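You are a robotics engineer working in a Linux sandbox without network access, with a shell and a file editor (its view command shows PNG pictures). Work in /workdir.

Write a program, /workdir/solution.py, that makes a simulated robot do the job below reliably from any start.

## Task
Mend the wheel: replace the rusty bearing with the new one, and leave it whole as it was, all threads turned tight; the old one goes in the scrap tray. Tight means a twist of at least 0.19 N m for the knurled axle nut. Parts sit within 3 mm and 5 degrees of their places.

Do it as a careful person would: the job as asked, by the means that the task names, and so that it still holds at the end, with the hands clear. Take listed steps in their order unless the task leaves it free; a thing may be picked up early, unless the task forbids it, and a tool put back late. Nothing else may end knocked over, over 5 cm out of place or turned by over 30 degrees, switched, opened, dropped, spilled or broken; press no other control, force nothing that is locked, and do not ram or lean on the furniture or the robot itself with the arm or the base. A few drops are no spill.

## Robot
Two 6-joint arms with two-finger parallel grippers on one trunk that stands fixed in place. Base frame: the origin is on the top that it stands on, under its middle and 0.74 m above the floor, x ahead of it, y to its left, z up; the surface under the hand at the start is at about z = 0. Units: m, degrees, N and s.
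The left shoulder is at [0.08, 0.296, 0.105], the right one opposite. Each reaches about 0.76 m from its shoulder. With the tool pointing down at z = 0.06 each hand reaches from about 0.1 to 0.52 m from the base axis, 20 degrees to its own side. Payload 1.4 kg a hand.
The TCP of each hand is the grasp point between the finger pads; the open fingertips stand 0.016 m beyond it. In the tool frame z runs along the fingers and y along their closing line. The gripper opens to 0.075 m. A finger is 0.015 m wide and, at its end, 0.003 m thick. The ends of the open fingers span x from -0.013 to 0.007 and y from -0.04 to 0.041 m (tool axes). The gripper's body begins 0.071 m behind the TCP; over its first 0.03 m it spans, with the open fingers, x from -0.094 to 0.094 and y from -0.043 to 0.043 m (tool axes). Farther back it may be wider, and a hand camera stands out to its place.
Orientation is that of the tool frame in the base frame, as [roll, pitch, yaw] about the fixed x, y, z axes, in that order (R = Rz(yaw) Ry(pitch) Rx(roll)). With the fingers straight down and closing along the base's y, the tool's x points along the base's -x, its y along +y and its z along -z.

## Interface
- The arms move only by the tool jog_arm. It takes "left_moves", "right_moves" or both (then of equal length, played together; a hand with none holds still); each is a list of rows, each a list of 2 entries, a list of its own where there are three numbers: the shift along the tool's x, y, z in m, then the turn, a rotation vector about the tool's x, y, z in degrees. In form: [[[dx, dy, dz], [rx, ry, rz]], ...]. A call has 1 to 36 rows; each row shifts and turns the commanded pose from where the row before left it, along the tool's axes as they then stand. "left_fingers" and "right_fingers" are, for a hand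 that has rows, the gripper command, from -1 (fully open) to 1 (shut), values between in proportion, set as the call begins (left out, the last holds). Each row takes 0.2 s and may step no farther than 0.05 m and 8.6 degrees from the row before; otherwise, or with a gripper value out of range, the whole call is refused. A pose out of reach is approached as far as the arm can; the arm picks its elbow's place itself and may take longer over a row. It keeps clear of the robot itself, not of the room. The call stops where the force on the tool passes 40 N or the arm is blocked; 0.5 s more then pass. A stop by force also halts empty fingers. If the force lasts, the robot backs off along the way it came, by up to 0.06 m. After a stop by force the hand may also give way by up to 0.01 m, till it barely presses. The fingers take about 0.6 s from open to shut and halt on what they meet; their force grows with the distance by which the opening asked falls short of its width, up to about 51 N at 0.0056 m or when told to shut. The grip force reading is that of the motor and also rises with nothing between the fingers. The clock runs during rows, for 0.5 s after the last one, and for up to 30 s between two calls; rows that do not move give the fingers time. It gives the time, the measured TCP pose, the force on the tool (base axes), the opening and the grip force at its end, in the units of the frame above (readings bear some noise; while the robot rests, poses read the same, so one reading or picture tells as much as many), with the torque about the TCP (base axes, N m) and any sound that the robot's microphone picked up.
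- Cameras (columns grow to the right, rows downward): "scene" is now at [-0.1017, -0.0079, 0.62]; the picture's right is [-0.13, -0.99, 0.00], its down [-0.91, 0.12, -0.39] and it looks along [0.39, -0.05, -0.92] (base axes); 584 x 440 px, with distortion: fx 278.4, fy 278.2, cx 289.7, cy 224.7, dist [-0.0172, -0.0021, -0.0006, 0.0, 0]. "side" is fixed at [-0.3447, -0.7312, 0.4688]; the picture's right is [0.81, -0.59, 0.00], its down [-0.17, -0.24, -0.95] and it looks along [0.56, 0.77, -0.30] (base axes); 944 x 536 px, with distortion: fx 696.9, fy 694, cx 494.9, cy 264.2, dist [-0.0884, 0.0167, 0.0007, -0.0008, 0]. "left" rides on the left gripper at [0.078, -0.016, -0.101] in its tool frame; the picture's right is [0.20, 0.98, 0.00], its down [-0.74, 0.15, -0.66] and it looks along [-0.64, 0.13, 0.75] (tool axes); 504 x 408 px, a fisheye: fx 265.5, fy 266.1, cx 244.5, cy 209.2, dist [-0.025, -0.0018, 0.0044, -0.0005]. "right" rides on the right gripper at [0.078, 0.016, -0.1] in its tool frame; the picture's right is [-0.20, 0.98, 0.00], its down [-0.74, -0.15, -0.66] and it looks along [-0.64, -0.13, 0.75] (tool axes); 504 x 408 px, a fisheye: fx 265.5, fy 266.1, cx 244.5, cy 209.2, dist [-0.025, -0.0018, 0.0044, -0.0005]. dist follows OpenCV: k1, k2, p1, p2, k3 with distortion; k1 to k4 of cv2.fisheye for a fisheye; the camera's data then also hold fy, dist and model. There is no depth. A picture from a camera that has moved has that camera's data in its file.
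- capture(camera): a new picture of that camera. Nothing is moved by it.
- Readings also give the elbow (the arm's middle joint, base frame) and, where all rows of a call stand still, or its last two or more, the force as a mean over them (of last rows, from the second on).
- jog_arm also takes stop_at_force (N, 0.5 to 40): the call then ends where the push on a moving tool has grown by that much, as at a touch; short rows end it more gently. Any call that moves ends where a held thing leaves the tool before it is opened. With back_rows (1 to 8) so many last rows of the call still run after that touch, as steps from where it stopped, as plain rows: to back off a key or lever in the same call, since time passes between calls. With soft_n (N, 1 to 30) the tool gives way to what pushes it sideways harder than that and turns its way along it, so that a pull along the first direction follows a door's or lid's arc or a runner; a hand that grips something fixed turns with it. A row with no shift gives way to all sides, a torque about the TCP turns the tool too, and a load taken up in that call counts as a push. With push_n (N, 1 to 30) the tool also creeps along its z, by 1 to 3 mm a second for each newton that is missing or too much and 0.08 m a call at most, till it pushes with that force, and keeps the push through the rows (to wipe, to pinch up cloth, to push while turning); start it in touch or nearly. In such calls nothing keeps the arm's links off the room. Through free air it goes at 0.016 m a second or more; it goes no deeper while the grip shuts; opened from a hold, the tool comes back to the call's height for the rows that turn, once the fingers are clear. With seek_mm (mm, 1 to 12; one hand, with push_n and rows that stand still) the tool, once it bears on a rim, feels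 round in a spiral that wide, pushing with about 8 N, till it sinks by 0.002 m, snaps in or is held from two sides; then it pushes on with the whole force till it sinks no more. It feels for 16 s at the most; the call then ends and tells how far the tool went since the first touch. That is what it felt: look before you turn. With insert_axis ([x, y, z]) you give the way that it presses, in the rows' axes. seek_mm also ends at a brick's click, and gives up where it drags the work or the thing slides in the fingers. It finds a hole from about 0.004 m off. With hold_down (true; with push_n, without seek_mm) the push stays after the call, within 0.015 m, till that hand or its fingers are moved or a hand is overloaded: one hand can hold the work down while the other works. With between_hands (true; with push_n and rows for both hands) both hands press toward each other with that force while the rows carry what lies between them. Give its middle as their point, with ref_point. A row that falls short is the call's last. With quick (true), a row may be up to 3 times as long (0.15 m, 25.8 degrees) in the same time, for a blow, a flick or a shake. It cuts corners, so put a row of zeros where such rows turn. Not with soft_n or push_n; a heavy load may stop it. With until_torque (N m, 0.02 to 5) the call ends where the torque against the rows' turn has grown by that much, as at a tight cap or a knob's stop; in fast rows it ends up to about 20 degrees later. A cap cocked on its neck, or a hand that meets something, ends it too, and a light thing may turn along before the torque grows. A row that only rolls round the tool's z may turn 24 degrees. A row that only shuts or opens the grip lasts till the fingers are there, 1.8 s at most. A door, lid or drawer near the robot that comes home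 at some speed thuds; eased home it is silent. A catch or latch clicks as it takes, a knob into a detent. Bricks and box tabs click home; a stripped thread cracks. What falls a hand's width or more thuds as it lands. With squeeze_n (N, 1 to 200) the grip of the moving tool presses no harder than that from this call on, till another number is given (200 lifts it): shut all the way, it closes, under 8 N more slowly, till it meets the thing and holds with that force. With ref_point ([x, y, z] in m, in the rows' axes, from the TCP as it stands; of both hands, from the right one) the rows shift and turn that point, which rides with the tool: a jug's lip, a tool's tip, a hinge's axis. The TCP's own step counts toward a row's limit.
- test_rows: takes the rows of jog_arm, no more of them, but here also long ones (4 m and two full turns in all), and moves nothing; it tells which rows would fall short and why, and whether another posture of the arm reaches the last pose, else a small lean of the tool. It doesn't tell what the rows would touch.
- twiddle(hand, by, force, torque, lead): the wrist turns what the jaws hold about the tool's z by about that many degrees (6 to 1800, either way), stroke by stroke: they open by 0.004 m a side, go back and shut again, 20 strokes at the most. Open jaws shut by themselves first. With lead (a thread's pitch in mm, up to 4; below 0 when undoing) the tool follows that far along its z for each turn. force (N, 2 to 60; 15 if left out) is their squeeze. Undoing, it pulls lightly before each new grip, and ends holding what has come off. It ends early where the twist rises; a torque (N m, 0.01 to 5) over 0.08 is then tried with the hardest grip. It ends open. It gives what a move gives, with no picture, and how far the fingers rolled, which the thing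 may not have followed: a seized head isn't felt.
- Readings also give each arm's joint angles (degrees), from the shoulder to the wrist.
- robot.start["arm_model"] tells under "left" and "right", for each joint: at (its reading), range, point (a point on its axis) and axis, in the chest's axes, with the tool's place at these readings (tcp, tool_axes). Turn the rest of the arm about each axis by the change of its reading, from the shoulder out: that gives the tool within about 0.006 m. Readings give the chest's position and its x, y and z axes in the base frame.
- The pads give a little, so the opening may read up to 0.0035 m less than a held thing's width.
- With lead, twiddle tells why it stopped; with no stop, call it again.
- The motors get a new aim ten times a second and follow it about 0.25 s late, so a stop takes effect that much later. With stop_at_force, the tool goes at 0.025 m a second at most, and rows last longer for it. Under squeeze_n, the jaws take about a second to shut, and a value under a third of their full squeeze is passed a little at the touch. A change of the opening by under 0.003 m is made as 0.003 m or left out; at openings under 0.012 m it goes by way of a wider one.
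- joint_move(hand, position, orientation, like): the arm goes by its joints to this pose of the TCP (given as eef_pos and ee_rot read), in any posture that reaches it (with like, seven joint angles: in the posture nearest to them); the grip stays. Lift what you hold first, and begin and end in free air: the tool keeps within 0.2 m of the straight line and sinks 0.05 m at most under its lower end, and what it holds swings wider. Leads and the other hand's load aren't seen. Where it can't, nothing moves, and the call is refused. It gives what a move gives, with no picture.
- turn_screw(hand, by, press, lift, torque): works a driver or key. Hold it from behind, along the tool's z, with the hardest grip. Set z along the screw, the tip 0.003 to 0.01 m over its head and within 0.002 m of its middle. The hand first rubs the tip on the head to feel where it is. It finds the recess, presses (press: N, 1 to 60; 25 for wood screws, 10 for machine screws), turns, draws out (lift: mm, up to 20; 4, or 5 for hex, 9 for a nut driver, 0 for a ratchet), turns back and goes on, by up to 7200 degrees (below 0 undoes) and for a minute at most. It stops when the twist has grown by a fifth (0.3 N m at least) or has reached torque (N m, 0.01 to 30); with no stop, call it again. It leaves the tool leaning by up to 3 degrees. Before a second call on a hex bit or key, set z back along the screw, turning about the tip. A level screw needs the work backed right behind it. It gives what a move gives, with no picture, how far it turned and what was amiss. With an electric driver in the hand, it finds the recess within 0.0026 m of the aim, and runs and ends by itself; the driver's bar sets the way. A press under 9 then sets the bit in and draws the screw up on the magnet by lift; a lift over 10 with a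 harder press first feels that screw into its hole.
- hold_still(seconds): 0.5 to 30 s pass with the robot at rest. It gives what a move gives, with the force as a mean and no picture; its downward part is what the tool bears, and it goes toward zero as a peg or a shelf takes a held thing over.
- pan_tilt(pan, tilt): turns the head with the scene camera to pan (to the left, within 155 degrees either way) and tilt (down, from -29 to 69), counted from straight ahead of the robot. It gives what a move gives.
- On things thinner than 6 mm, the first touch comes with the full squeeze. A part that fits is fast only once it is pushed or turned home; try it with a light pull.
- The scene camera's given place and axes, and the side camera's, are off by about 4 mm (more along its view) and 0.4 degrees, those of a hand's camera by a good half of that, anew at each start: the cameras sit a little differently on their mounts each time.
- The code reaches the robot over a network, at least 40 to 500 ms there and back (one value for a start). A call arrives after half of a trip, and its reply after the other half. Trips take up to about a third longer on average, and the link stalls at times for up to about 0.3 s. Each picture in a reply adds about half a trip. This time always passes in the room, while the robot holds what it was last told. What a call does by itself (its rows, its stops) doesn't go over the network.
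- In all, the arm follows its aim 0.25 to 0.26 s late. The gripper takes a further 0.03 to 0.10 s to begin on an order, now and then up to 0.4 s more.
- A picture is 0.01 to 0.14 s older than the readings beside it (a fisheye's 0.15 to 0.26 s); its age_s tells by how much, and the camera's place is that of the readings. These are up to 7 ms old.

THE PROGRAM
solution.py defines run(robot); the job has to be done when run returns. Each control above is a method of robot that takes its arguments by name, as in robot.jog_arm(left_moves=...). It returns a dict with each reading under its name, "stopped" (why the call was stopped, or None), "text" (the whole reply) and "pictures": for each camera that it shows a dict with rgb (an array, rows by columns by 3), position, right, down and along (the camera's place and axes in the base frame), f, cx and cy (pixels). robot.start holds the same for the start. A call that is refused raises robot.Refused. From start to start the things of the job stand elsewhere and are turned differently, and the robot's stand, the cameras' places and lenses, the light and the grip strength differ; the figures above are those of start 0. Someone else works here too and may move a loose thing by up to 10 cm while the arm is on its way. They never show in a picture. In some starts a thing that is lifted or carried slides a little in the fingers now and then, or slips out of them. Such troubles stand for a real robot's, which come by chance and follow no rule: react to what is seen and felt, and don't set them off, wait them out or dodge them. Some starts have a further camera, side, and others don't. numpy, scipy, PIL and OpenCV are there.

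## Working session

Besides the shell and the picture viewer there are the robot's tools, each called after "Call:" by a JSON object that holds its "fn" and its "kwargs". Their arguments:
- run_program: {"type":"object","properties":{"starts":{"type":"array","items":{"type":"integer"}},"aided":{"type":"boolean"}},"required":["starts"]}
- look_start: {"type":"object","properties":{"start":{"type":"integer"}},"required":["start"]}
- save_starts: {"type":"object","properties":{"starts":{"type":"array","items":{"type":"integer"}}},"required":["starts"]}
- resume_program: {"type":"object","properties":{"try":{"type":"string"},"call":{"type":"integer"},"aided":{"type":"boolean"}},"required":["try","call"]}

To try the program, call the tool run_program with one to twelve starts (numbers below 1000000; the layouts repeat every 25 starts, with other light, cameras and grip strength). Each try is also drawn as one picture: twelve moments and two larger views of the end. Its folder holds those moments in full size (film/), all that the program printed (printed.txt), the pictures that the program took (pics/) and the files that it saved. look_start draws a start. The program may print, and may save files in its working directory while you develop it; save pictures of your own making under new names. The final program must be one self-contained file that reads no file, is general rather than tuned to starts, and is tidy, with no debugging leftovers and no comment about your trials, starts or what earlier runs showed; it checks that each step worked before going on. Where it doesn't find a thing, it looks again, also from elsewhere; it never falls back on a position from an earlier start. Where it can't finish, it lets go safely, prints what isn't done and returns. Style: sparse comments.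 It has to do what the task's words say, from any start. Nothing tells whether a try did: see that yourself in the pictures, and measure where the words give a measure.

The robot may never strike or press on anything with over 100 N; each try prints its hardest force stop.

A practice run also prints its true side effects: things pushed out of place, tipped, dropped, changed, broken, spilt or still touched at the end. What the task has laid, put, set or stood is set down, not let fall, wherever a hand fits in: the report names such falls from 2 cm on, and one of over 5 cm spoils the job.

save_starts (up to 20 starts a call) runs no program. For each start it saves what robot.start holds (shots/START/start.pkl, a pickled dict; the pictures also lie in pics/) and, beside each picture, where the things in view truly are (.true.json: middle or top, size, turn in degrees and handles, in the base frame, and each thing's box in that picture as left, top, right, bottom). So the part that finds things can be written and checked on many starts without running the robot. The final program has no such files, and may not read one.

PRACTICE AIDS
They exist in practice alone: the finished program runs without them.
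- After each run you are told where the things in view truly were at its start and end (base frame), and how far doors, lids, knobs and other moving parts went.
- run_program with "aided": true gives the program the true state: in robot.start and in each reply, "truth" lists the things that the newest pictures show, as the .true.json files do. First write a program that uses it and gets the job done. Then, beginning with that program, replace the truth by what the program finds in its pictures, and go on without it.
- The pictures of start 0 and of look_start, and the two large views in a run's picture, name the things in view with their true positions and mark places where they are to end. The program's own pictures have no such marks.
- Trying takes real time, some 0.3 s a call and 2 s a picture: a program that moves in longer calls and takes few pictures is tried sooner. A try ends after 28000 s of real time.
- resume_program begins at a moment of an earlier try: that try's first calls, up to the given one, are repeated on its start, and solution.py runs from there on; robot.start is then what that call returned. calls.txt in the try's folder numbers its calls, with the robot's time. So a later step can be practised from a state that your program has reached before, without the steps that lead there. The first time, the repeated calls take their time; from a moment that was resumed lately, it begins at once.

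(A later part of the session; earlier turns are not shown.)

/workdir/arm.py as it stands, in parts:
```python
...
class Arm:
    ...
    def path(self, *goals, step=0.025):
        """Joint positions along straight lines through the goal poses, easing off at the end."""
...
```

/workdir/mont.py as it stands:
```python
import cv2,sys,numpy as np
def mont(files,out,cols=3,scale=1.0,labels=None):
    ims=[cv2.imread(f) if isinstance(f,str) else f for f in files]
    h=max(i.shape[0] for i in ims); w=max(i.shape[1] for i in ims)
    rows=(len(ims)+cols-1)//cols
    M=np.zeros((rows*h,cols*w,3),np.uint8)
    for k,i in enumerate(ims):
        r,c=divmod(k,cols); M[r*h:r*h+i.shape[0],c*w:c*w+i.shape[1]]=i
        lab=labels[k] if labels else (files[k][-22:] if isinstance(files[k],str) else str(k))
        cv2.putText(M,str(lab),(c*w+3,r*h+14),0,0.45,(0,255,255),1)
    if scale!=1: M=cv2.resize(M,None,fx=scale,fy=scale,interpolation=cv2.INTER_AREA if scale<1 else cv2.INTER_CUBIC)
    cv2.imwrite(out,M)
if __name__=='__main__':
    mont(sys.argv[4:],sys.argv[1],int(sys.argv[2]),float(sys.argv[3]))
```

View /workdir/m.png

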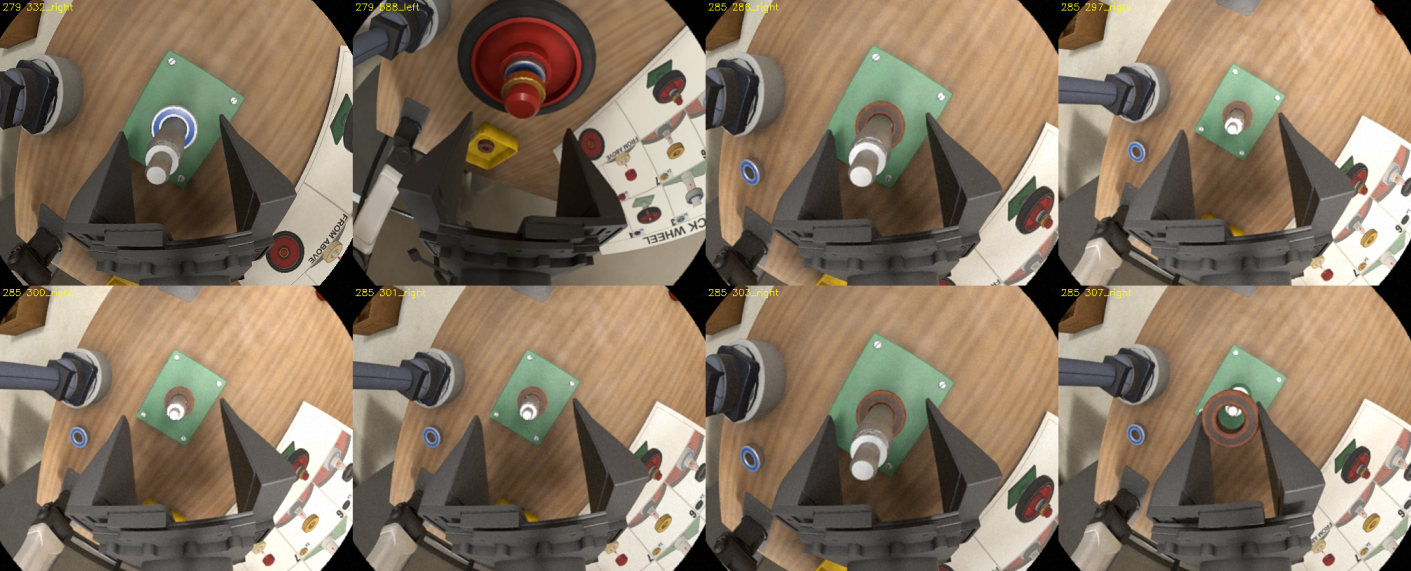

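Call:
{"fn": "run_program", "kwargs": {"starts": [286,287,288,289,290,291,292,294,295,296,297,298]}}

```text
start 286: the program ran to its end; ended at 1048 s after 519 calls; force stops 0; side effects: none; picture: runs/080_start286/film.png
truly, at the start (base frame, m): bearing middle [0.249, -0.055, 0.008], turned -153.0 degrees; sack truck wheel middle [0.165, 0.05, 0.071], turned -90.0 degrees; bearing middle [0.165, 0.05, 0.1], turned -90.0 degrees; spacer collar middle [0.165, 0.05, 0.113], turned -90.0 degrees; knurled axle nut middle [0.165, 0.05, 0.127], turned -90.0 degrees; hub cap middle [0.165, 0.05, 0.144], turned -90.0 degrees; scrap tray inside top [0.26, -0.22, 0.004], turned -90.0 degrees; scrap tray middle [0.26, -0.22, 0.018], turned -90.0 degrees; leaflet middle [0.429, 0.111, 0.133], turned -99.0 degrees; deadbolt middle [0.665, -0.01, 0.01], turned -11.0 degrees
truly, at the end (base frame, m): bearing middle [0.165, 0.05, 0.042], turned 80.0 degrees; sack truck wheel middle [0.165, 0.05, 0.071], turned -86.0 degrees; bearing middle [0.165, 0.05, 0.1], turned -84.0 degrees; spacer collar middle [0.165, 0.05, 0.113], turned -91.0 degrees; knurled axle nut middle [0.165, 0.05, 0.127], turned -70.0 degrees; hub cap middle [0.165, 0.05, 0.144], turned -91.0 degrees; rusty bearing middle [0.256, -0.224, 0.012], turned -43.0 degrees; scrap tray inside top [0.26, -0.22, 0.004], turned -90.0 degrees; scrap tray middle [0.26, -0.22, 0.018], turned -90.0 degrees; bolt keep middle [0.315, 0.75, 0.012], turned -86.0 degrees
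truly, parts that move: electric cross screwdriver shaft turns from 0 (shut) to 360 (open) degrees: -0 at the start, -0 to -0 on the way, -0 at the end; way bar (green end pushed in: it drives in; red: o slides from -5 (shut) to 5 (open) mm: 5 at the start, 5 to 5 on the way, 5 at the end
The nut stands firm at a twist of 0.63 N m.
The wheel is mended.

start 287: the program ran to its end; ended at 1045 s after 509 calls; force stops 0; side effects: none; picture: runs/080_start287/film.png
truly, at the start (base frame, m): bearing middle [0.274, -0.05, 0.008], turned 133.0 degrees; sack truck wheel middle [0.165, 0.1, 0.071], turned -90.0 degrees; bearing middle [0.165, 0.1, 0.1], turned -90.0 degrees; spacer collar middle [0.165, 0.1, 0.113], turned -90.0 degrees; knurled axle nut middle [0.165, 0.1, 0.127], turned -90.0 degrees; hub cap middle [0.165, 0.1, 0.144], turned -90.0 degrees; scrap tray inside top [0.26, -0.17, 0.004], turned -90.0 degrees; leaflet middle [0.444, 0.143, 0.133], turned -88.0 degrees; scrap tray middle [0.26, -0.17, 0.018], turned -90.0 degrees
truly, at the end (base frame, m): bearing middle [0.165, 0.1, 0.042], turned -30.0 degrees; sack truck wheel middle [0.165, 0.099, 0.071], turned -90.0 degrees; bearing middle [0.165, 0.1, 0.1], turned -90.0 degrees; spacer collar middle [0.165, 0.1, 0.113], turned -91.0 degrees; knurled axle nut middle [0.165, 0.1, 0.127], turned -130.0 degrees; hub cap middle [0.165, 0.1, 0.144], turned -91.0 degrees; rusty bearing middle [0.252, -0.173, 0.012], turned -44.0 degrees; scrap tray inside top [0.26, -0.17, 0.004], turned -90.0 degrees; scrap tray middle [0.26, -0.17, 0.018], turned -90.0 degrees; bolt keep middle [0.315, 0.8, 0.012], turned -86.0 degrees; leaflet middle [0.444, 0.143, 0.133], turned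 -88.0 degrees
truly, parts that move: way bar (green end pushed in: it drives in; red: o slides from -5 (shut) to 5 (open) mm: 5 at the start, 5 to 5 on the way, 5 at the end; electric cross screwdriver shaft turns from 0 (shut) to 360 (open) degrees: -0 at the start, -0 to -0 on the way, -0 at the end
The nut stands firm at a twist of 0.63 N m.
The wheel is mended.

start 288: the program ran to its end; ended at 1379 s after 730 calls; force stops 0; side effects: none; picture: runs/080_start288/film.png
truly, at the start (base frame, m): bearing middle [0.028, -0.146, 0.008], turned -109.0 degrees; sack truck wheel middle [0.165, -0.05, 0.071], turned -90.0 degrees; bearing middle [0.165, -0.05, 0.1], turned -90.0 degrees; spacer collar middle [0.165, -0.05, 0.113], turned -90.0 degrees; knurled axle nut middle [0.165, -0.05, 0.127], turned -90.0 degrees; hub cap middle [0.165, -0.05, 0.144], turned -90.0 degrees; scrap tray inside top [0.26, -0.32, 0.004], turned -90.0 degrees; scrap tray middle [0.26, -0.32, 0.018], turned -90.0 degrees; leaflet middle [0.437, 0.033, 0.133], turned -109.0 degrees; deadbolt middle [0.665, -0.11, 0.01], turned -11.0 degrees; bolt keep middle [0.315, 0.65, 0.012], turned -86.0 degrees; way bar (green end pushed in: it drives in; red: o middle [0.514, 0.713, 0.108], slid to 0.005 (shut -0.005, open 0.005); electric cross screwdriver middle [0.519, 0.713, 0.159], turned -90.0 degrees; electric cross screwdriver shaft middle [0.52, 0.713, 0.055], turned to -0.0 degrees (shut 0.0, open 360.0); door key middle [0.429, 0.735, 0.042], turned -90.0 degrees
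truly, at the end (base frame, m): bearing middle [0.165, -0.05, 0.042], turned 12.0 degrees; sack truck wheel middle [0.165, -0.05, 0.071], turned -87.0 degrees; bearing middle [0.165, -0.05, 0.1], turned -88.0 degrees; spacer collar middle [0.165, -0.05, 0.113], turned -89.0 degrees; knurled axle nut middle [0.165, -0.05, 0.127], turned -12.0 degrees; hub cap middle [0.165, -0.05, 0.144], turned -88.0 degrees; rusty bearing middle [0.258, -0.323, 0.012], turned -30.0 degrees; scrap tray inside top [0.26, -0.32, 0.004], turned -90.0 degrees; scrap tray middle [0.26, -0.32, 0.018], turned -90.0 degrees; leaflet middle [0.437, 0.033, 0.133], turned -109.0 degrees; lock cover middle [0.305, 0.79, 0.007], turned -90.0 degrees; electric cross screwdriver middle [0.519, 0.713, 0.159], turned -90.0 degrees; way bar (green end pushed in: it drives in; red: o middle [0.514, 0.713, 0.108], slid to 0.005 (shut -0.005, open 0.005)
truly, parts that move: way bar (green end pushed in: it drives in; red: o slides from -5 (shut) to 5 (open) mm: 5 at the start, 5 to 5 on the way, 5 at the end; electric cross screwdriver shaft turns from 0 (shut) to 360 (open) degrees: -0 at the start, -0 to -0 on the way, -0 at the end
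The nut stands firm at a twist of 0.62 N m.
The wheel is mended.

start 289: the program ran to its end; ended at 1050 s after 514 calls; force stops 0; side effects: none; picture: runs/080_start289/film.png
truly, at the start (base frame, m): bearing middle [0.11, -0.102, 0.008], turned 122.0 degrees; sack truck wheel middle [0.165, 0.05, 0.071], turned -90.0 degrees; bearing middle [0.165, 0.05, 0.1], turned -90.0 degrees; spacer collar middle [0.165, 0.05, 0.113], turned -90.0 degrees; knurled axle nut middle [0.165, 0.05, 0.127], turned -90.0 degrees; hub cap middle [0.165, 0.05, 0.144], turned -90.0 degrees; scrap tray inside top [0.26, -0.22, 0.004], turned -90.0 degrees; scrap tray middle [0.26, -0.22, 0.018], turned -90.0 degrees; leaflet middle [0.487, -0.048, 0.133], turned -89.0 degrees; deadbolt middle [0.665, -0.01, 0.01], turned -11.0 degrees
truly, at the end (base frame, m): bearing middle [0.165, 0.05, 0.042], turned 51.0 degrees; sack truck wheel middle [0.165, 0.05, 0.071], turned -89.0 degrees; bearing middle [0.165, 0.05, 0.1], turned -90.0 degrees; spacer collar middle [0.165, 0.05, 0.113], turned -90.0 degrees; knurled axle nut middle [0.165, 0.05, 0.127], turned -122.0 degrees; hub cap middle [0.165, 0.05, 0.144], turned -91.0 degrees; rusty bearing middle [0.258, -0.225, 0.012], turned -43.0 degrees; scrap tray inside top [0.26, -0.22, 0.004], turned -90.0 degrees; scrap tray middle [0.26, -0.22, 0.018], turned -90.0 degrees; leaflet middle [0.487, -0.048, 0.133], turned -89.0 degrees; bolt keep middle [0.315, 0.75, 0.012], turned -86.0 degrees
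truly, parts that move: way bar (green end pushed in: it drives in; red: o slides from -5 (shut) to 5 (open) mm: 5 at the start, 5 to 5 on the way, 5 at the end; electric cross screwdriver shaft turns from 0 (shut) to 360 (open) degrees: -0 at the start, -0 to -0 on the way, -0 at the end
The nut stands firm at a twist of 0.65 N m.
The wheel is mended.

start 290: the program ran to its end; ended at 1076 s after 496 calls; force stops 0; side effects: none; picture: runs/080_start290/film.png
truly, at the start (base frame, m): bearing middle [0.133, -0.099, 0.008], turned -135.0 degrees; sack truck wheel middle [0.165, 0.05, 0.071], turned -90.0 degrees; bearing middle [0.165, 0.05, 0.1], turned -90.0 degrees; spacer collar middle [0.165, 0.05, 0.113], turned -90.0 degrees; knurled axle nut middle [0.165, 0.05, 0.127], turned -90.0 degrees; hub cap middle [0.165, 0.05, 0.144], turned -90.0 degrees; scrap tray inside top [0.26, -0.22, 0.004], turned -90.0 degrees; scrap tray middle [0.26, -0.22, 0.018], turned -90.0 degrees; leaflet middle [0.488, 0.015, 0.133], turned -90.0 degrees
truly, at the end (base frame, m): bearing middle [0.165, 0.05, 0.042], turned 159.0 degrees; sack truck wheel middle [0.166, 0.05, 0.071], turned -89.0 degrees; bearing middle [0.165, 0.05, 0.1], turned -90.0 degrees; spacer collar middle [0.165, 0.05, 0.113], turned -89.0 degrees; knurled axle nut middle [0.165, 0.05, 0.127], turned -35.0 degrees; hub cap middle [0.165, 0.05, 0.144], turned -91.0 degrees; rusty bearing middle [0.254, -0.223, 0.012], turned -41.0 degrees; scrap tray inside top [0.26, -0.22, 0.004], turned -90.0 degrees; scrap tray middle [0.26, -0.22, 0.018], turned -90.0 degrees; bolt keep middle [0.315, 0.75, 0.012], turned -86.0 degrees; leaflet middle [0.488, 0.015, 0.133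], turned -90.0 degrees
truly, parts that move: way bar (green end pushed in: it drives in; red: o slides from -5 (shut) to 5 (open) mm: 5 at the start, 5 to 5 on the way, 5 at the end; electric cross screwdriver shaft turns from 0 (shut) to 360 (open) degrees: -0 at the start, -0 to -0 on the way, -0 at the end
The nut stands firm at a twist of 0.74 N m.
The wheel is mended.

start 291: the program ran to its end; ended at 1123 s after 534 calls; force stops 0; side effects: none; picture: runs/080_start291/film.png
truly, at the start (base frame, m): bearing middle [0.018, -0.125, 0.008], turned 39.0 degrees; sack truck wheel middle [0.165, 0.05, 0.071], turned -90.0 degrees; bearing middle [0.165, 0.05, 0.1], turned -90.0 degrees; spacer collar middle [0.165, 0.05, 0.113], turned -90.0 degrees; knurled axle nut middle [0.165, 0.05, 0.127], turned -90.0 degrees; hub cap middle [0.165, 0.05, 0.144], turned -90.0 degrees; scrap tray inside top [0.19, -0.098, 0.004], turned -89.0 degrees; leaflet middle [0.417, 0.129, 0.133], turned -86.0 degrees; scrap tray middle [0.19, -0.098, 0.018], turned -89.0 degrees; deadbolt middle [0.665, -0.01, 0.01], turned -11.0 degrees
truly, at the end (base frame, m): bearing middle [0.165, 0.05, 0.042], turned 151.0 degrees; sack truck wheel middle [0.165, 0.049, 0.071], turned -89.0 degrees; bearing middle [0.165, 0.05, 0.1], turned -89.0 degrees; spacer collar middle [0.165, 0.05, 0.113], turned -90.0 degrees; knurled axle nut middle [0.165, 0.05, 0.127], turned -52.0 degrees; hub cap middle [0.165, 0.05, 0.144], turned -102.0 degrees; rusty bearing middle [0.19, -0.099, 0.012], turned -47.0 degrees; scrap tray inside top [0.19, -0.098, 0.004], turned -89.0 degrees; scrap tray middle [0.19, -0.098, 0.018], turned -89.0 degrees
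truly, parts that move: way bar (green end pushed in: it drives in; red: o slides from -5 (shut) to 5 (open) mm: 5 at the start, 5 to 5 on the way, 5 at the end; electric cross screwdriver shaft turns from 0 (shut) to 360 (open) degrees: -0 at the start, -0 to -0 on the way, -0 at the end
The nut stands firm at a twist of 0.70 N m.
The wheel is mended.

start 292: the program ran to its end; ended at 1293 s after 647 calls; force stops 0; side effects: none; picture: runs/080_start292/film.png
truly, at the start (base frame, m): bearing middle [-0.003, -0.113, 0.008], turned -132.0 degrees; sack truck wheel middle [0.165, -0.05, 0.071], turned -90.0 degrees; bearing middle [0.165, -0.05, 0.1], turned -90.0 degrees; spacer collar middle [0.165, -0.05, 0.113], turned -90.0 degrees; knurled axle nut middle [0.165, -0.05, 0.127], turned -90.0 degrees; hub cap middle [0.165, -0.05, 0.144], turned -90.0 degrees; scrap tray inside top [0.26, -0.32, 0.004], turned -90.0 degrees; scrap tray middle [0.26, -0.32, 0.018], turned -90.0 degrees; leaflet middle [0.447, -0.079, 0.133], turned -85.0 degrees; bolt keep middle [0.315, 0.65, 0.012], turned -86.0 degrees; way bar (green end pushed in: it drives in; red: o middle [0.514, 0.713, 0.108], slid to 0.005 (shut -0.005, open 0.005); electric cross screwdriver middle [0.519, 0.713, 0.159], turned -90.0 degrees; electric cross screwdriver shaft middle [0.52, 0.713, 0.055], turned to -0.0 degrees (shut 0.0, open 360.0); deadbolt middle [0.665, -0.11, 0.01], turned -11.0 degrees; door key middle [0.429, 0.735, 0.042], turned -90.0 degrees
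truly, at the end (base frame, m): bearing middle [0.165, -0.05, 0.042], turned -56.0 degrees; sack truck wheel middle [0.165, -0.051, 0.071], turned -90.0 degrees; bearing middle [0.165, -0.05, 0.1], turned -90.0 degrees; spacer collar middle [0.165, -0.05, 0.113], turned -90.0 degrees; knurled axle nut middle [0.165, -0.05, 0.127], turned -11.0 degrees; hub cap middle [0.165, -0.05, 0.144], turned -89.0 degrees; rusty bearing middle [0.262, -0.318, 0.012], turned -121.0 degrees; scrap tray inside top [0.26, -0.32, 0.004], turned -90.0 degrees; scrap tray middle [0.26, -0.32, 0.018], turned -90.0 degrees; bolt keep middle [0.315, 0.65, 0.012], turned -86.0 degrees; leaflet middle [0.447, -0.079, 0.133], turned -85.0 degrees; door key middle [0.429, 0.735, 0.042], turned -90.0 degrees; lock cover middle [0.305, 0.79, 0.007], turned -90.0 degrees; electric cross screwdriver middle [0.519, 0.713, 0.159], turned -90.0 degrees; way bar (green end pushed in: it drives in; red: o middle [0.514, 0.713, 0.108], slid to 0.005 (shut -0.005, open 0.005)
truly, parts that move: way bar (green end pushed in: it drives in; red: o slides from -5 (shut) to 5 (open) mm: 5 at the start, 5 to 5 on the way, 5 at the end; electric cross screwdriver shaft turns from 0 (shut) to 360 (open) degrees: -0 at the start, -0 to -0 on the way, -0 at the end
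The nut stands firm at a twist of 0.73 N m.
The wheel is mended.

start 294: the program ran to its end; ended at 1101 s after 572 calls; force stops 0; side effects: none; picture: runs/080_start294/film.png
truly, at the start (base frame, m): bearing middle [0.116, -0.018, 0.008], turned 152.0 degrees; sack truck wheel middle [0.165, 0.1, 0.071], turned -90.0 degrees; bearing middle [0.165, 0.1, 0.1], turned -90.0 degrees; spacer collar middle [0.165, 0.1, 0.113], turned -90.0 degrees; knurled axle nut middle [0.165, 0.1, 0.127], turned -90.0 degrees; hub cap middle [0.165, 0.1, 0.144], turned -90.0 degrees; scrap tray inside top [0.26, -0.17, 0.004], turned -90.0 degrees; leaflet middle [0.396, 0.149, 0.133], turned -98.0 degrees; scrap tray middle [0.26, -0.17, 0.018], turned -90.0 degrees
truly, at the end (base frame, m): bearing middle [0.165, 0.1, 0.042], turned 85.0 degrees; sack truck wheel middle [0.166, 0.1, 0.071], turned -98.0 degrees; bearing middle [0.165, 0.1, 0.1], turned -96.0 degrees; spacer collar middle [0.165, 0.1, 0.113], turned -97.0 degrees; knurled axle nut middle [0.165, 0.1, 0.127], turned -93.0 degrees; hub cap middle [0.165, 0.1, 0.144], turned -90.0 degrees; rusty bearing middle [0.259, -0.172, 0.012], turned -66.0 degrees; scrap tray inside top [0.26, -0.17, 0.004], turned -90.0 degrees; scrap tray middle [0.26, -0.17, 0.018], turned -90.0 degrees; bolt keep middle [0.315, 0.8, 0.012], turned -86.0 degrees; leaflet middle [0.396, 0.149, 0.133], turned -98.0 degrees
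truly, parts that move: way bar (green end pushed in: it drives in; red: o slides from -5 (shut) to 5 (open) mm: 5 at the start, 5 to 5 on the way, 5 at the end; electric cross screwdriver shaft turns from 0 (shut) to 360 (open) degrees: -0 at the start, -0 to -0 on the way, -0 at the end
rusty bearing: the rusty bearing slipped out
new bearing: the new bearing slipped out
The nut stands firm at a twist of 0.61 N m.
The wheel is mended.

start 295: the program ran to its end; ended at 1138 s after 504 calls; force stops 0; side effects: none; picture: runs/080_start295/film.png
truly, at the start (base frame, m): bearing middle [0.142, -0.122, 0.008], turned -156.0 degrees; sack truck wheel middle [0.165, 0.05, 0.071], turned -90.0 degrees; bearing middle [0.165, 0.05, 0.1], turned -90.0 degrees; spacer collar middle [0.165, 0.05, 0.113], turned -90.0 degrees; knurled axle nut middle [0.165, 0.05, 0.127], turned -90.0 degrees; hub cap middle [0.165, 0.05, 0.144], turned -90.0 degrees; scrap tray inside top [0.26, -0.22, 0.004], turned -90.0 degrees; scrap tray middle [0.26, -0.22, 0.018], turned -90.0 degrees; leaflet middle [0.46, 0.113, 0.133], turned -87.0 degrees; deadbolt middle [0.665, -0.01, 0.01], turned -11.0 degrees
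truly, at the end (base frame, m): bearing middle [0.165, 0.05, 0.042], turned 88.0 degrees; sack truck wheel middle [0.165, 0.049, 0.071], turned -90.0 degrees; bearing middle [0.165, 0.05, 0.1], turned -89.0 degrees; spacer collar middle [0.165, 0.05, 0.113], turned -90.0 degrees; knurled axle nut middle [0.165, 0.05, 0.127], turned -29.0 degrees; hub cap middle [0.165, 0.05, 0.144], turned -89.0 degrees; rusty bearing middle [0.25, -0.226, 0.012], turned -44.0 degrees; scrap tray inside top [0.26, -0.22, 0.004], turned -90.0 degrees; scrap tray middle [0.26, -0.22, 0.018], turned -90.0 degrees
truly, parts that move: way bar (green end pushed in: it drives in; red: o slides from -5 (shut) to 5 (open) mm: 5 at the start, 5 to 5 on the way, 5 at the end; electric cross screwdriver shaft turns from 0 (shut) to 360 (open) degrees: -0 at the start, -0 to -0 on the way, -0 at the end
The nut stands firm at a twist of 0.74 N m.
The wheel is mended.

start 296: the program ran to its end; ended at 1045 s after 532 calls; force stops 0; side effects: none; picture: runs/080_start296/film.png
truly, at the start (base frame, m): bearing middle [0.182, -0.126, 0.008], turned 97.0 degrees; sack truck wheel middle [0.165, 0.0, 0.071], turned -90.0 degrees; bearing middle [0.165, 0.0, 0.1], turned -90.0 degrees; spacer collar middle [0.165, 0.0, 0.113], turned -90.0 degrees; knurled axle nut middle [0.165, 0.0, 0.127], turned -90.0 degrees; hub cap middle [0.165, 0.0, 0.144], turned -90.0 degrees; scrap tray inside top [0.26, -0.27, 0.004], turned -90.0 degrees; scrap tray middle [0.26, -0.27, 0.018], turned -90.0 degrees; leaflet middle [0.446, 0.089, 0.133], turned -87.0 degrees; deadbolt middle [0.665, -0.06, 0.01], turned -11.0 degrees; bolt keep middle [0.315, 0.7, 0.012], turned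 -86.0 degrees
truly, at the end (base frame, m): bearing middle [0.165, 0.0, 0.042], turned -121.0 degrees; sack truck wheel middle [0.165, -0.001, 0.071], turned -89.0 degrees; bearing middle [0.165, 0.0, 0.1], turned -89.0 degrees; spacer collar middle [0.165, 0.0, 0.113], turned -89.0 degrees; knurled axle nut middle [0.165, 0.0, 0.127], turned -96.0 degrees; hub cap middle [0.165, 0.0, 0.144], turned -102.0 degrees; rusty bearing middle [0.259, -0.272, 0.012], turned -36.0 degrees; scrap tray inside top [0.26, -0.27, 0.004], turned -90.0 degrees; scrap tray middle [0.26, -0.27, 0.018], turned -90.0 degrees; bolt keep middle [0.315, 0.7, 0.012], turned -86.0 degrees; door key middle [0.429, 0.785, 0.042], turned -90.0 degrees; lock cover middle [0.305, 0.84, 0.007], turned -90.0 degrees; leaflet middle [0.446, 0.089, 0.133], turned -87.0 degrees
truly, parts that move: way bar (green end pushed in: it drives in; red: o slides from -5 (shut) to 5 (open) mm: 5 at the start, 5 to 5 on the way, 5 at the end; electric cross screwdriver shaft turns from 0 (shut) to 360 (open) degrees: -0 at the start, -0 to -0 on the way, -0 at the end
The nut stands firm at a twist of 0.86 N m.
The wheel is mended.

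start 297: the program ran to its end; ended at 1182 s after 561 calls; force stops 0; side effects: none; picture: runs/080_start297/film.png
truly, at the start (base frame, m): bearing middle [0.13, -0.129, 0.008], turned 9.0 degrees; sack truck wheel middle [0.165, 0.1, 0.071], turned -90.0 degrees; bearing middle [0.165, 0.1, 0.1], turned -90.0 degrees; spacer collar middle [0.165, 0.1, 0.113], turned -90.0 degrees; knurled axle nut middle [0.165, 0.1, 0.127], turned -90.0 degrees; hub cap middle [0.165, 0.1, 0.144], turned -90.0 degrees; scrap tray inside top [0.26, -0.17, 0.004], turned -90.0 degrees; leaflet middle [0.447, 0.159, 0.133], turned -98.0 degrees; scrap tray middle [0.26, -0.17, 0.018], turned -90.0 degrees
truly, at the end (base frame, m): bearing middle [0.165, 0.1, 0.042], turned -123.0 degrees; sack truck wheel middle [0.166, 0.1, 0.071], turned -90.0 degrees; bearing middle [0.165, 0.1, 0.1], turned -90.0 degrees; spacer collar middle [0.165, 0.1, 0.113], turned -90.0 degrees; knurled axle nut middle [0.165, 0.1, 0.127], turned -82.0 degrees; hub cap middle [0.165, 0.1, 0.144], turned -90.0 degrees; rusty bearing middle [0.26, -0.173, 0.012], turned -44.0 degrees; scrap tray inside top [0.26, -0.17, 0.004], turned -90.0 degrees; scrap tray middle [0.26, -0.17, 0.018], turned -90.0 degrees; bolt keep middle [0.315, 0.8, 0.012], turned -86.0 degrees; leaflet middle [0.447, 0.159, 0.133], turned -98.0 degrees
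truly, parts that move: way bar (green end pushed in: it drives in; red: o slides from -5 (shut) to 5 (open) mm: 5 at the start, 5 to 5 on the way, 5 at the end; electric cross screwdriver shaft turns from 0 (shut) to 360 (open) degrees: -0 at the start, -0 to -0 on the way, -0 at the end
The nut stands firm at a twist of 0.75 N m.
The wheel is mended.

start 298: the program ran to its end; ended at 1132 s after 497 calls; force stops 0; side effects: none; picture: runs/080_start298/film.png
truly, at the start (base frame, m): bearing middle [0.065, -0.111, 0.008], turned 42.0 degrees; sack truck wheel middle [0.165, 0.05, 0.071], turned -90.0 degrees; bearing middle [0.165, 0.05, 0.1], turned -90.0 degrees; spacer collar middle [0.165, 0.05, 0.113], turned -90.0 degrees; knurled axle nut middle [0.165, 0.05, 0.127], turned -90.0 degrees; hub cap middle [0.165, 0.05, 0.144], turned -90.0 degrees; scrap tray inside top [0.26, -0.22, 0.004], turned -90.0 degrees; scrap tray middle [0.26, -0.22, 0.018], turned -90.0 degrees; leaflet middle [0.477, -0.072, 0.133], turned -90.0 degrees; deadbolt middle [0.665, -0.01, 0.01], turned -11.0 degrees
truly, at the end (base frame, m): bearing middle [0.165, 0.05, 0.042], turned -11.0 degrees; sack truck wheel middle [0.165, 0.05, 0.071], turned -90.0 degrees; bearing middle [0.165, 0.05, 0.1], turned -73.0 degrees; spacer collar middle [0.165, 0.05, 0.113], turned -90.0 degrees; knurled axle nut middle [0.165, 0.05, 0.127], turned 16.0 degrees; hub cap middle [0.165, 0.05, 0.144], turned -91.0 degrees; rusty bearing middle [0.258, -0.22, 0.012], turned -41.0 degrees; scrap tray inside top [0.26, -0.22, 0.004], turned -90.0 degrees; scrap tray middle [0.26, -0.22, 0.018], turned -90.0 degrees; leaflet middle [0.477, -0.072, 0.133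], turned -90.0 degrees; bolt keep middle [0.315, 0.75, 0.012], turned -86.0 degrees
truly, parts that move: way bar (green end pushed in: it drives in; red: o slides from -5 (shut) to 5 (open) mm: 5 at the start, 5 to 5 on the way, 5 at the end; electric cross screwdriver shaft turns from 0 (shut) to 360 (open) degrees: -0 at the start, -0 to -0 on the way, -0 at the end
The nut stands firm at a twist of 0.65 N m.
The wheel is mended.
```

```bash
cd /workdir; python3 - <<'E'
import cv2,glob,os
from mont import mont
def pics(run,cam): return sorted((f for f in glob.glob(f'runs/{run}/pics/*_{cam}.png') if not os.path.basename(f).startswith('000')),key=lambda f:int(os.path.basename(f).split('_')[0]))
fs=[f for f in pics('080_start294','right') if int(os.path.basename(f).split('_')[0])>100]
print(len(fs))
mont([cv2.imread(f) for f in fs[:24]],'m.png',6,0.48,[os.path.basename(f)[:-10] for f in fs[:24]])
E
```

```text
23
```

View /workdir/m.png

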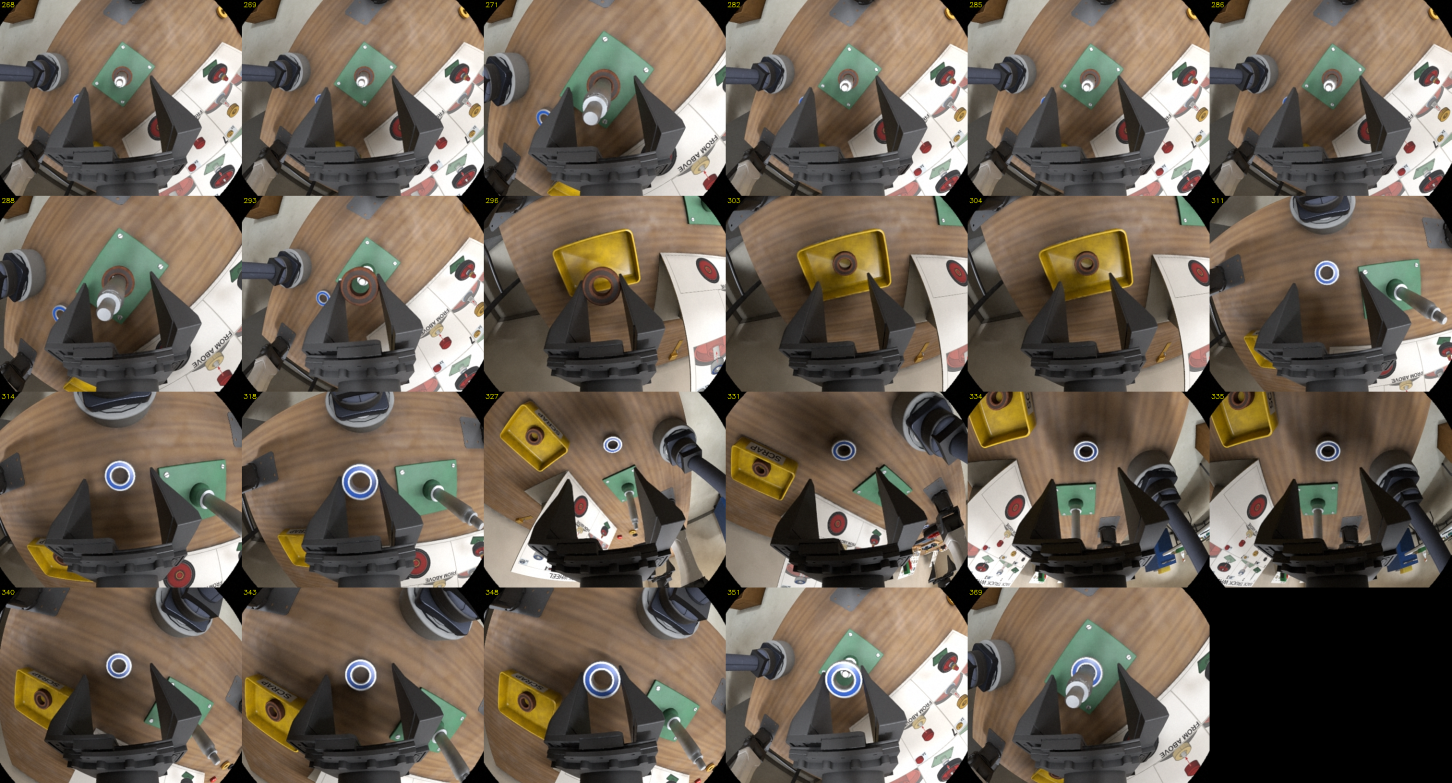

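Call:
{"fn": "run_program", "kwargs": {"starts": [293,299,318,343]}}

```text
start 293: the simulator could not run this start; take another

start 299: the program ran to its end; ended at 1136 s after 546 calls; force stops 0; side effects: none; picture: runs/081_start299/film.png
truly, at the start (base frame, m): bearing middle [0.133, -0.077, 0.008], turned -75.0 degrees; sack truck wheel middle [0.165, 0.05, 0.071], turned -90.0 degrees; bearing middle [0.165, 0.05, 0.1], turned -90.0 degrees; spacer collar middle [0.165, 0.05, 0.113], turned -90.0 degrees; knurled axle nut middle [0.165, 0.05, 0.127], turned -90.0 degrees; hub cap middle [0.165, 0.05, 0.144], turned -90.0 degrees; scrap tray inside top [0.26, -0.22, 0.004], turned -90.0 degrees; scrap tray middle [0.26, -0.22, 0.018], turned -90.0 degrees; leaflet middle [0.421, 0.12, 0.133], turned -96.0 degrees; deadbolt middle [0.665, -0.01, 0.01], turned -11.0 degrees
truly, at the end (base frame, m): bearing middle [0.165, 0.05, 0.042], turned -136.0 degrees; sack truck wheel middle [0.165, 0.05, 0.071], turned -88.0 degrees; bearing middle [0.165, 0.05, 0.1], turned -82.0 degrees; spacer collar middle [0.165, 0.05, 0.113], turned -89.0 degrees; knurled axle nut middle [0.165, 0.05, 0.127], turned -137.0 degrees; hub cap middle [0.165, 0.05, 0.144], turned -89.0 degrees; rusty bearing middle [0.255, -0.226, 0.012], turned -31.0 degrees; scrap tray inside top [0.26, -0.22, 0.004], turned -90.0 degrees; scrap tray middle [0.26, -0.22, 0.018], turned -90.0 degrees; bolt keep middle [0.315, 0.75, 0.012], turned -86.0 degrees
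truly, parts that move: way bar (green end pushed in: it drives in; red: o slides from -5 (shut) to 5 (open) mm: 5 at the start, 5 to 5 on the way, 5 at the end
nut: the nut slipped out
The nut stands firm at a twist of 0.94 N m.
The wheel is mended.

start 318: the simulator could not run this start; take another

start 343: the simulator could not run this start; take another
```

```bash
cd /workdir; python3 - <<'E'
import cv2,glob,os
from mont import mont
num=lambda f:int(os.path.basename(f).split('_')[0])
fs=sorted((f for f in glob.glob('runs/081_start299/pics/*_left.png') if num(f)>60),key=num)
print([num(f) for f in fs])
sel=fs[:12]+fs[-18:-6]
mont([cv2.imread(f) for f in sel],'m.png',6,0.48,[str(num(f)) for f in sel])
E
```

```text
[66, 71, 72, 74, 190, 193, 194, 197, 203, 206, 213, 217, 218, 220, 225, 228, 235, 239, 240, 242, 246, 250, 257, 261, 262, 265, 269, 272, 279, 352, 355, 359, 364, 379, 387, 390, 394, 397, 399, 412, 419, 422, 427, 430, 432, 442, 450, 453, 457, 460, 462, 571, 578, 581, 585, 589, 591, 599]
```

View /workdir/m.png

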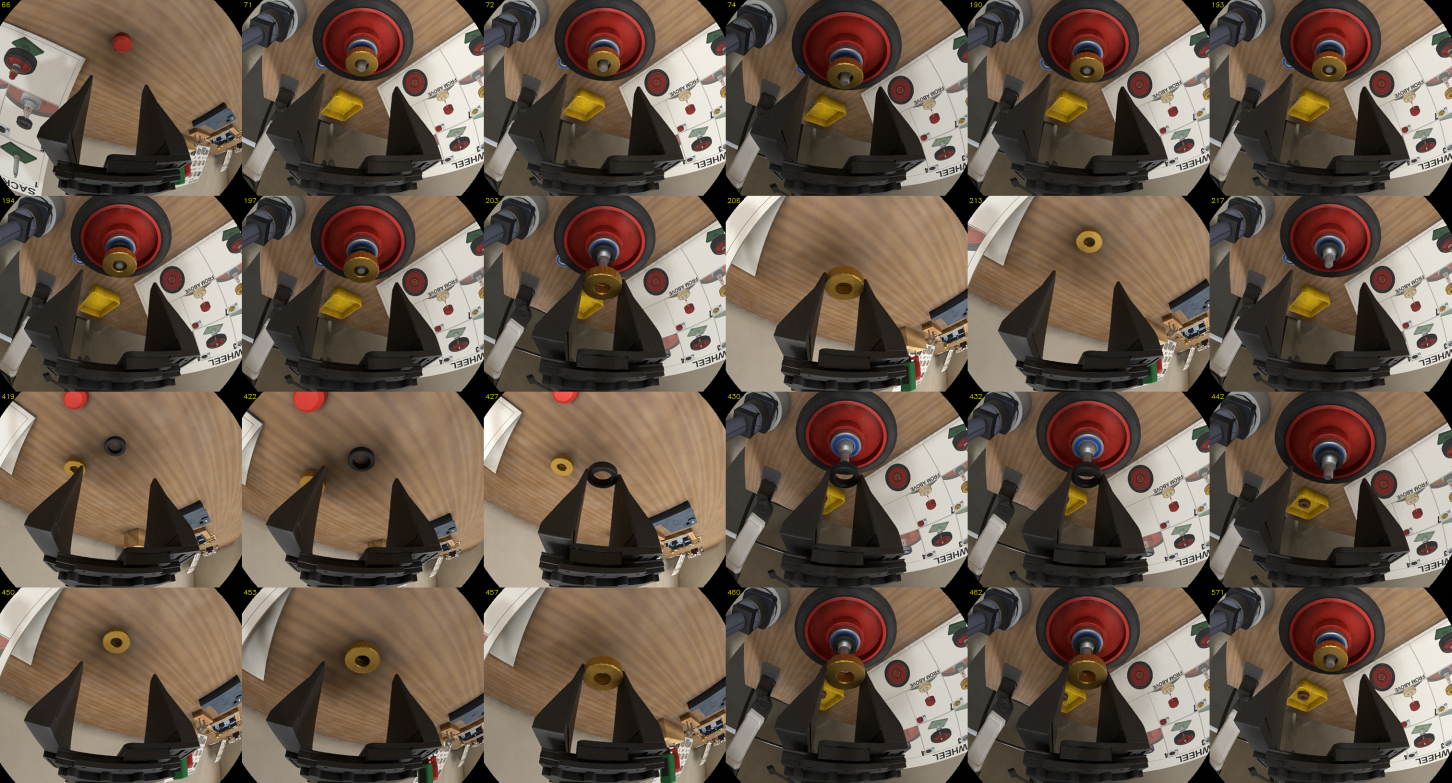

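Call:
{"fn": "run_program", "kwargs": {"starts": [368,393,418,443,468,493,518,543,568,593,618,643]}}

```text
start 368: the program ran to its end; ended at 1181 s after 871 calls; force stops 0; side effects: none; picture: runs/082_start368/film.png
truly, at the start (base frame, m): bearing middle [0.004, -0.213, 0.008], turned 171.0 degrees; sack truck wheel middle [0.165, 0.0, 0.071], turned -90.0 degrees; bearing middle [0.165, 0.0, 0.1], turned -90.0 degrees; spacer collar middle [0.165, 0.0, 0.113], turned -90.0 degrees; knurled axle nut middle [0.165, 0.0, 0.127], turned -90.0 degrees; hub cap middle [0.165, 0.0, 0.144], turned -90.0 degrees; scrap tray inside top [0.26, -0.27, 0.004], turned -90.0 degrees; scrap tray middle [0.26, -0.27, 0.018], turned -90.0 degrees; leaflet middle [0.366, 0.091, 0.133], turned -92.0 degrees; bolt keep middle [0.315, 0.7, 0.012], turned -86.0 degrees; deadbolt middle [0.665, -0.06, 0.01], turned -11.0 degrees; door key middle [0.429, 0.785, 0.042], turned -90.0 degrees
truly, at the end (base frame, m): bearing middle [0.165, 0.0, 0.042], turned -42.0 degrees; sack truck wheel middle [0.165, -0.001, 0.071], turned -89.0 degrees; bearing middle [0.165, 0.0, 0.1], turned -89.0 degrees; spacer collar middle [0.165, 0.0, 0.113], turned -90.0 degrees; knurled axle nut middle [0.165, 0.0, 0.127], turned -78.0 degrees; hub cap middle [0.165, 0.0, 0.144], turned -91.0 degrees; rusty bearing middle [0.259, -0.27, 0.012], turned -37.0 degrees; scrap tray inside top [0.26, -0.27, 0.004], turned -90.0 degrees; scrap tray middle [0.26, -0.27, 0.018], turned -90.0 degrees; bolt keep middle [0.315, 0.7, 0.012], turned -86.0 degrees; leaflet middle [0.366, 0.091, 0.133], turned -92.0 degrees; lock cover middle [0.305, 0.84, 0.007], turned -90.0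 degrees
truly, parts that move: electric cross screwdriver shaft turns from 0 (shut) to 360 (open) degrees: -0 at the start, -0 to -0 on the way, -0 at the end; way bar (green end pushed in: it drives in; red: o slides from -5 (shut) to 5 (open) mm: 5 at the start, 5 to 5 on the way, 5 at the end
new bearing: the right arm fell short
The nut stands firm at a twist of 0.67 N m.
The wheel is mended.

start 393: the simulator could not run this start; take another

start 418: the program crashed; ended at 836 s after 507 calls; force stops 0; side effects: none; picture: runs/082_start418/film.png
truly, at the start (base frame, m): bearing middle [0.004, -0.213, 0.008], turned 171.0 degrees; sack truck wheel middle [0.165, 0.0, 0.071], turned -90.0 degrees; bearing middle [0.165, 0.0, 0.1], turned -90.0 degrees; spacer collar middle [0.165, 0.0, 0.113], turned -90.0 degrees; knurled axle nut middle [0.165, 0.0, 0.127], turned -90.0 degrees; hub cap middle [0.165, 0.0, 0.144], turned -90.0 degrees; scrap tray inside top [0.26, -0.27, 0.004], turned -90.0 degrees; scrap tray middle [0.26, -0.27, 0.018], turned -90.0 degrees; leaflet middle [0.366, 0.089, 0.133], turned -91.0 degrees; bolt keep middle [0.315, 0.7, 0.012], turned -86.0 degrees; deadbolt middle [0.665, -0.06, 0.01], turned -11.0 degrees; door key middle [0.429, 0.785, 0.042], turned -90.0 degrees; way bar (green end pushed in: it drives in; red: o middle [0.514, 0.763, 0.108], slid to 0.005 (shut -0.005, open 0.005)
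truly, at the end (base frame, m): bearing middle [0.004, -0.213, 0.008], turned 171.0 degrees; sack truck wheel middle [0.117, 0.591, 0.028], turned 62.0 degrees; bearing middle [0.237, 0.5, 0.008], turned 32.0 degrees; spacer collar middle [0.332, 0.483, 0.005], turned 16.0 degrees; knurled axle nut middle [0.269, 0.414, 0.008], turned -31.0 degrees; hub cap middle [0.344, 0.399, 0.009], turned 1.0 degrees; rusty bearing middle [0.258, -0.269, 0.012], turned -36.0 degrees; scrap tray inside top [0.26, -0.27, 0.004], turned -90.0 degrees; bolt keep middle [0.315, 0.7, 0.012], turned -86.0 degrees; scrap tray middle [0.26, -0.27, 0.018], turned -90.0 degrees; leaflet middle [0.366, 0.089, 0.133], turned -91.0 degrees; lock cover middle [0.305, 0.84, 0.007], turned -90.0 degrees
truly, parts that move: way bar (green end pushed in: it drives in; red: o slides from -5 (shut) to 5 (open) mm: 5 at the start, 5 to 5 on the way, 5 at the end; electric cross screwdriver shaft turns from 0 (shut) to 360 (open) degrees: -0 at the start, -0 to -0 on the way, -0 at the end
new bearing: the right hand cannot get to the new bearing
new bearing: the left arm fell short
new bearing: the left hand camera does not find the new bearing
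Traceback (most recent call last):
  File "solution.py", line 1679, in run
    if not job.manages(action, *arguments):
           ~~~~~~~~~~~^^^^^^^^^^^^^^^^^^^^
  File "solution.py", line 1645, in manages
    action(*arguments, **options)
    ~~~~~~^^^^^^^^^^^^^^^^^^^^^^^
  File "solution.py", line 1589, in shift
    self.search(arm, part, near)
    ~~~~~~~~~~~^^^^^^^^^^^^^^^^^
  File "solution.py", line 1203, in search
    view = self.look_at(arm, spot, 0, (0.17, 0.25, 0.35))
  File "solution.py", line 1130, in look_at
    arm.drive(path, free=0.4)
    ~~~~~~~~~^^^^^^^^^^^^^^^^
  File "solution.py", line 699, in drive
    short = np.clip(path[-1] - self.q, -0.01, 0.01) * free
                    ~~~~~~~~~^~~~~~~~
TypeError: unsupported operand type(s) for -: 'float' and 'NoneType'

start 443: the simulator could not run this start; take another

start 468: the program ran to its end; ended at 1121 s after 668 calls; force stops 0; side effects: none; picture: runs/082_start468/film.png
truly, at the start (base frame, m): bearing middle [0.004, -0.213, 0.008], turned 171.0 degrees; sack truck wheel middle [0.165, 0.0, 0.071], turned -90.0 degrees; bearing middle [0.165, 0.0, 0.1], turned -90.0 degrees; spacer collar middle [0.165, 0.0, 0.113], turned -90.0 degrees; knurled axle nut middle [0.165, 0.0, 0.127], turned -90.0 degrees; hub cap middle [0.165, 0.0, 0.144], turned -90.0 degrees; scrap tray inside top [0.26, -0.27, 0.004], turned -90.0 degrees; scrap tray middle [0.26, -0.27, 0.018], turned -90.0 degrees; leaflet middle [0.366, 0.089, 0.133], turned -91.0 degrees; bolt keep middle [0.315, 0.7, 0.012], turned -86.0 degrees; deadbolt middle [0.665, -0.06, 0.01], turned -11.0 degrees; door key middle [0.429, 0.785, 0.042], turned -90.0 degrees
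truly, at the end (base frame, m): bearing middle [0.165, 0.0, 0.042], turned -49.0 degrees; sack truck wheel middle [0.165, 0.0, 0.071], turned -87.0 degrees; bearing middle [0.165, 0.0, 0.1], turned -90.0 degrees; spacer collar middle [0.165, 0.0, 0.113], turned -90.0 degrees; knurled axle nut middle [0.165, 0.0, 0.127], turned -106.0 degrees; hub cap middle [0.165, 0.0, 0.144], turned -88.0 degrees; rusty bearing middle [0.255, -0.274, 0.012], turned -34.0 degrees; scrap tray inside top [0.26, -0.27, 0.004], turned -90.0 degrees; scrap tray middle [0.26, -0.27, 0.018], turned -90.0 degrees; bolt keep middle [0.315, 0.7, 0.012], turned -86.0 degrees; leaflet middle [0.366, 0.089, 0.133], turned -91.0 degrees; lock cover middle [0.305, 0.84, 0.007], turned -90.0 degrees
truly, parts that move: way bar (green end pushed in: it drives in; red: o slides from -5 (shut) to 5 (open) mm: 5 at the start, 5 to 5 on the way, 5 at the end; electric cross screwdriver shaft turns from 0 (shut) to 360 (open) degrees: -0 at the start, -0 to -0 on the way, -0 at the end
The nut stands firm at a twist of 0.68 N m.
The wheel is mended.

start 493: the simulator could not run this start; take another

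start 518: the simulator could not run this start; take another

start 543: the simulator could not run this start; take another

start 568: the simulator could not run this start; take another

start 593: the simulator could not run this start; take another

start 618: the simulator could not run this start; take another

start 643: the simulator could not run this start; take another
```

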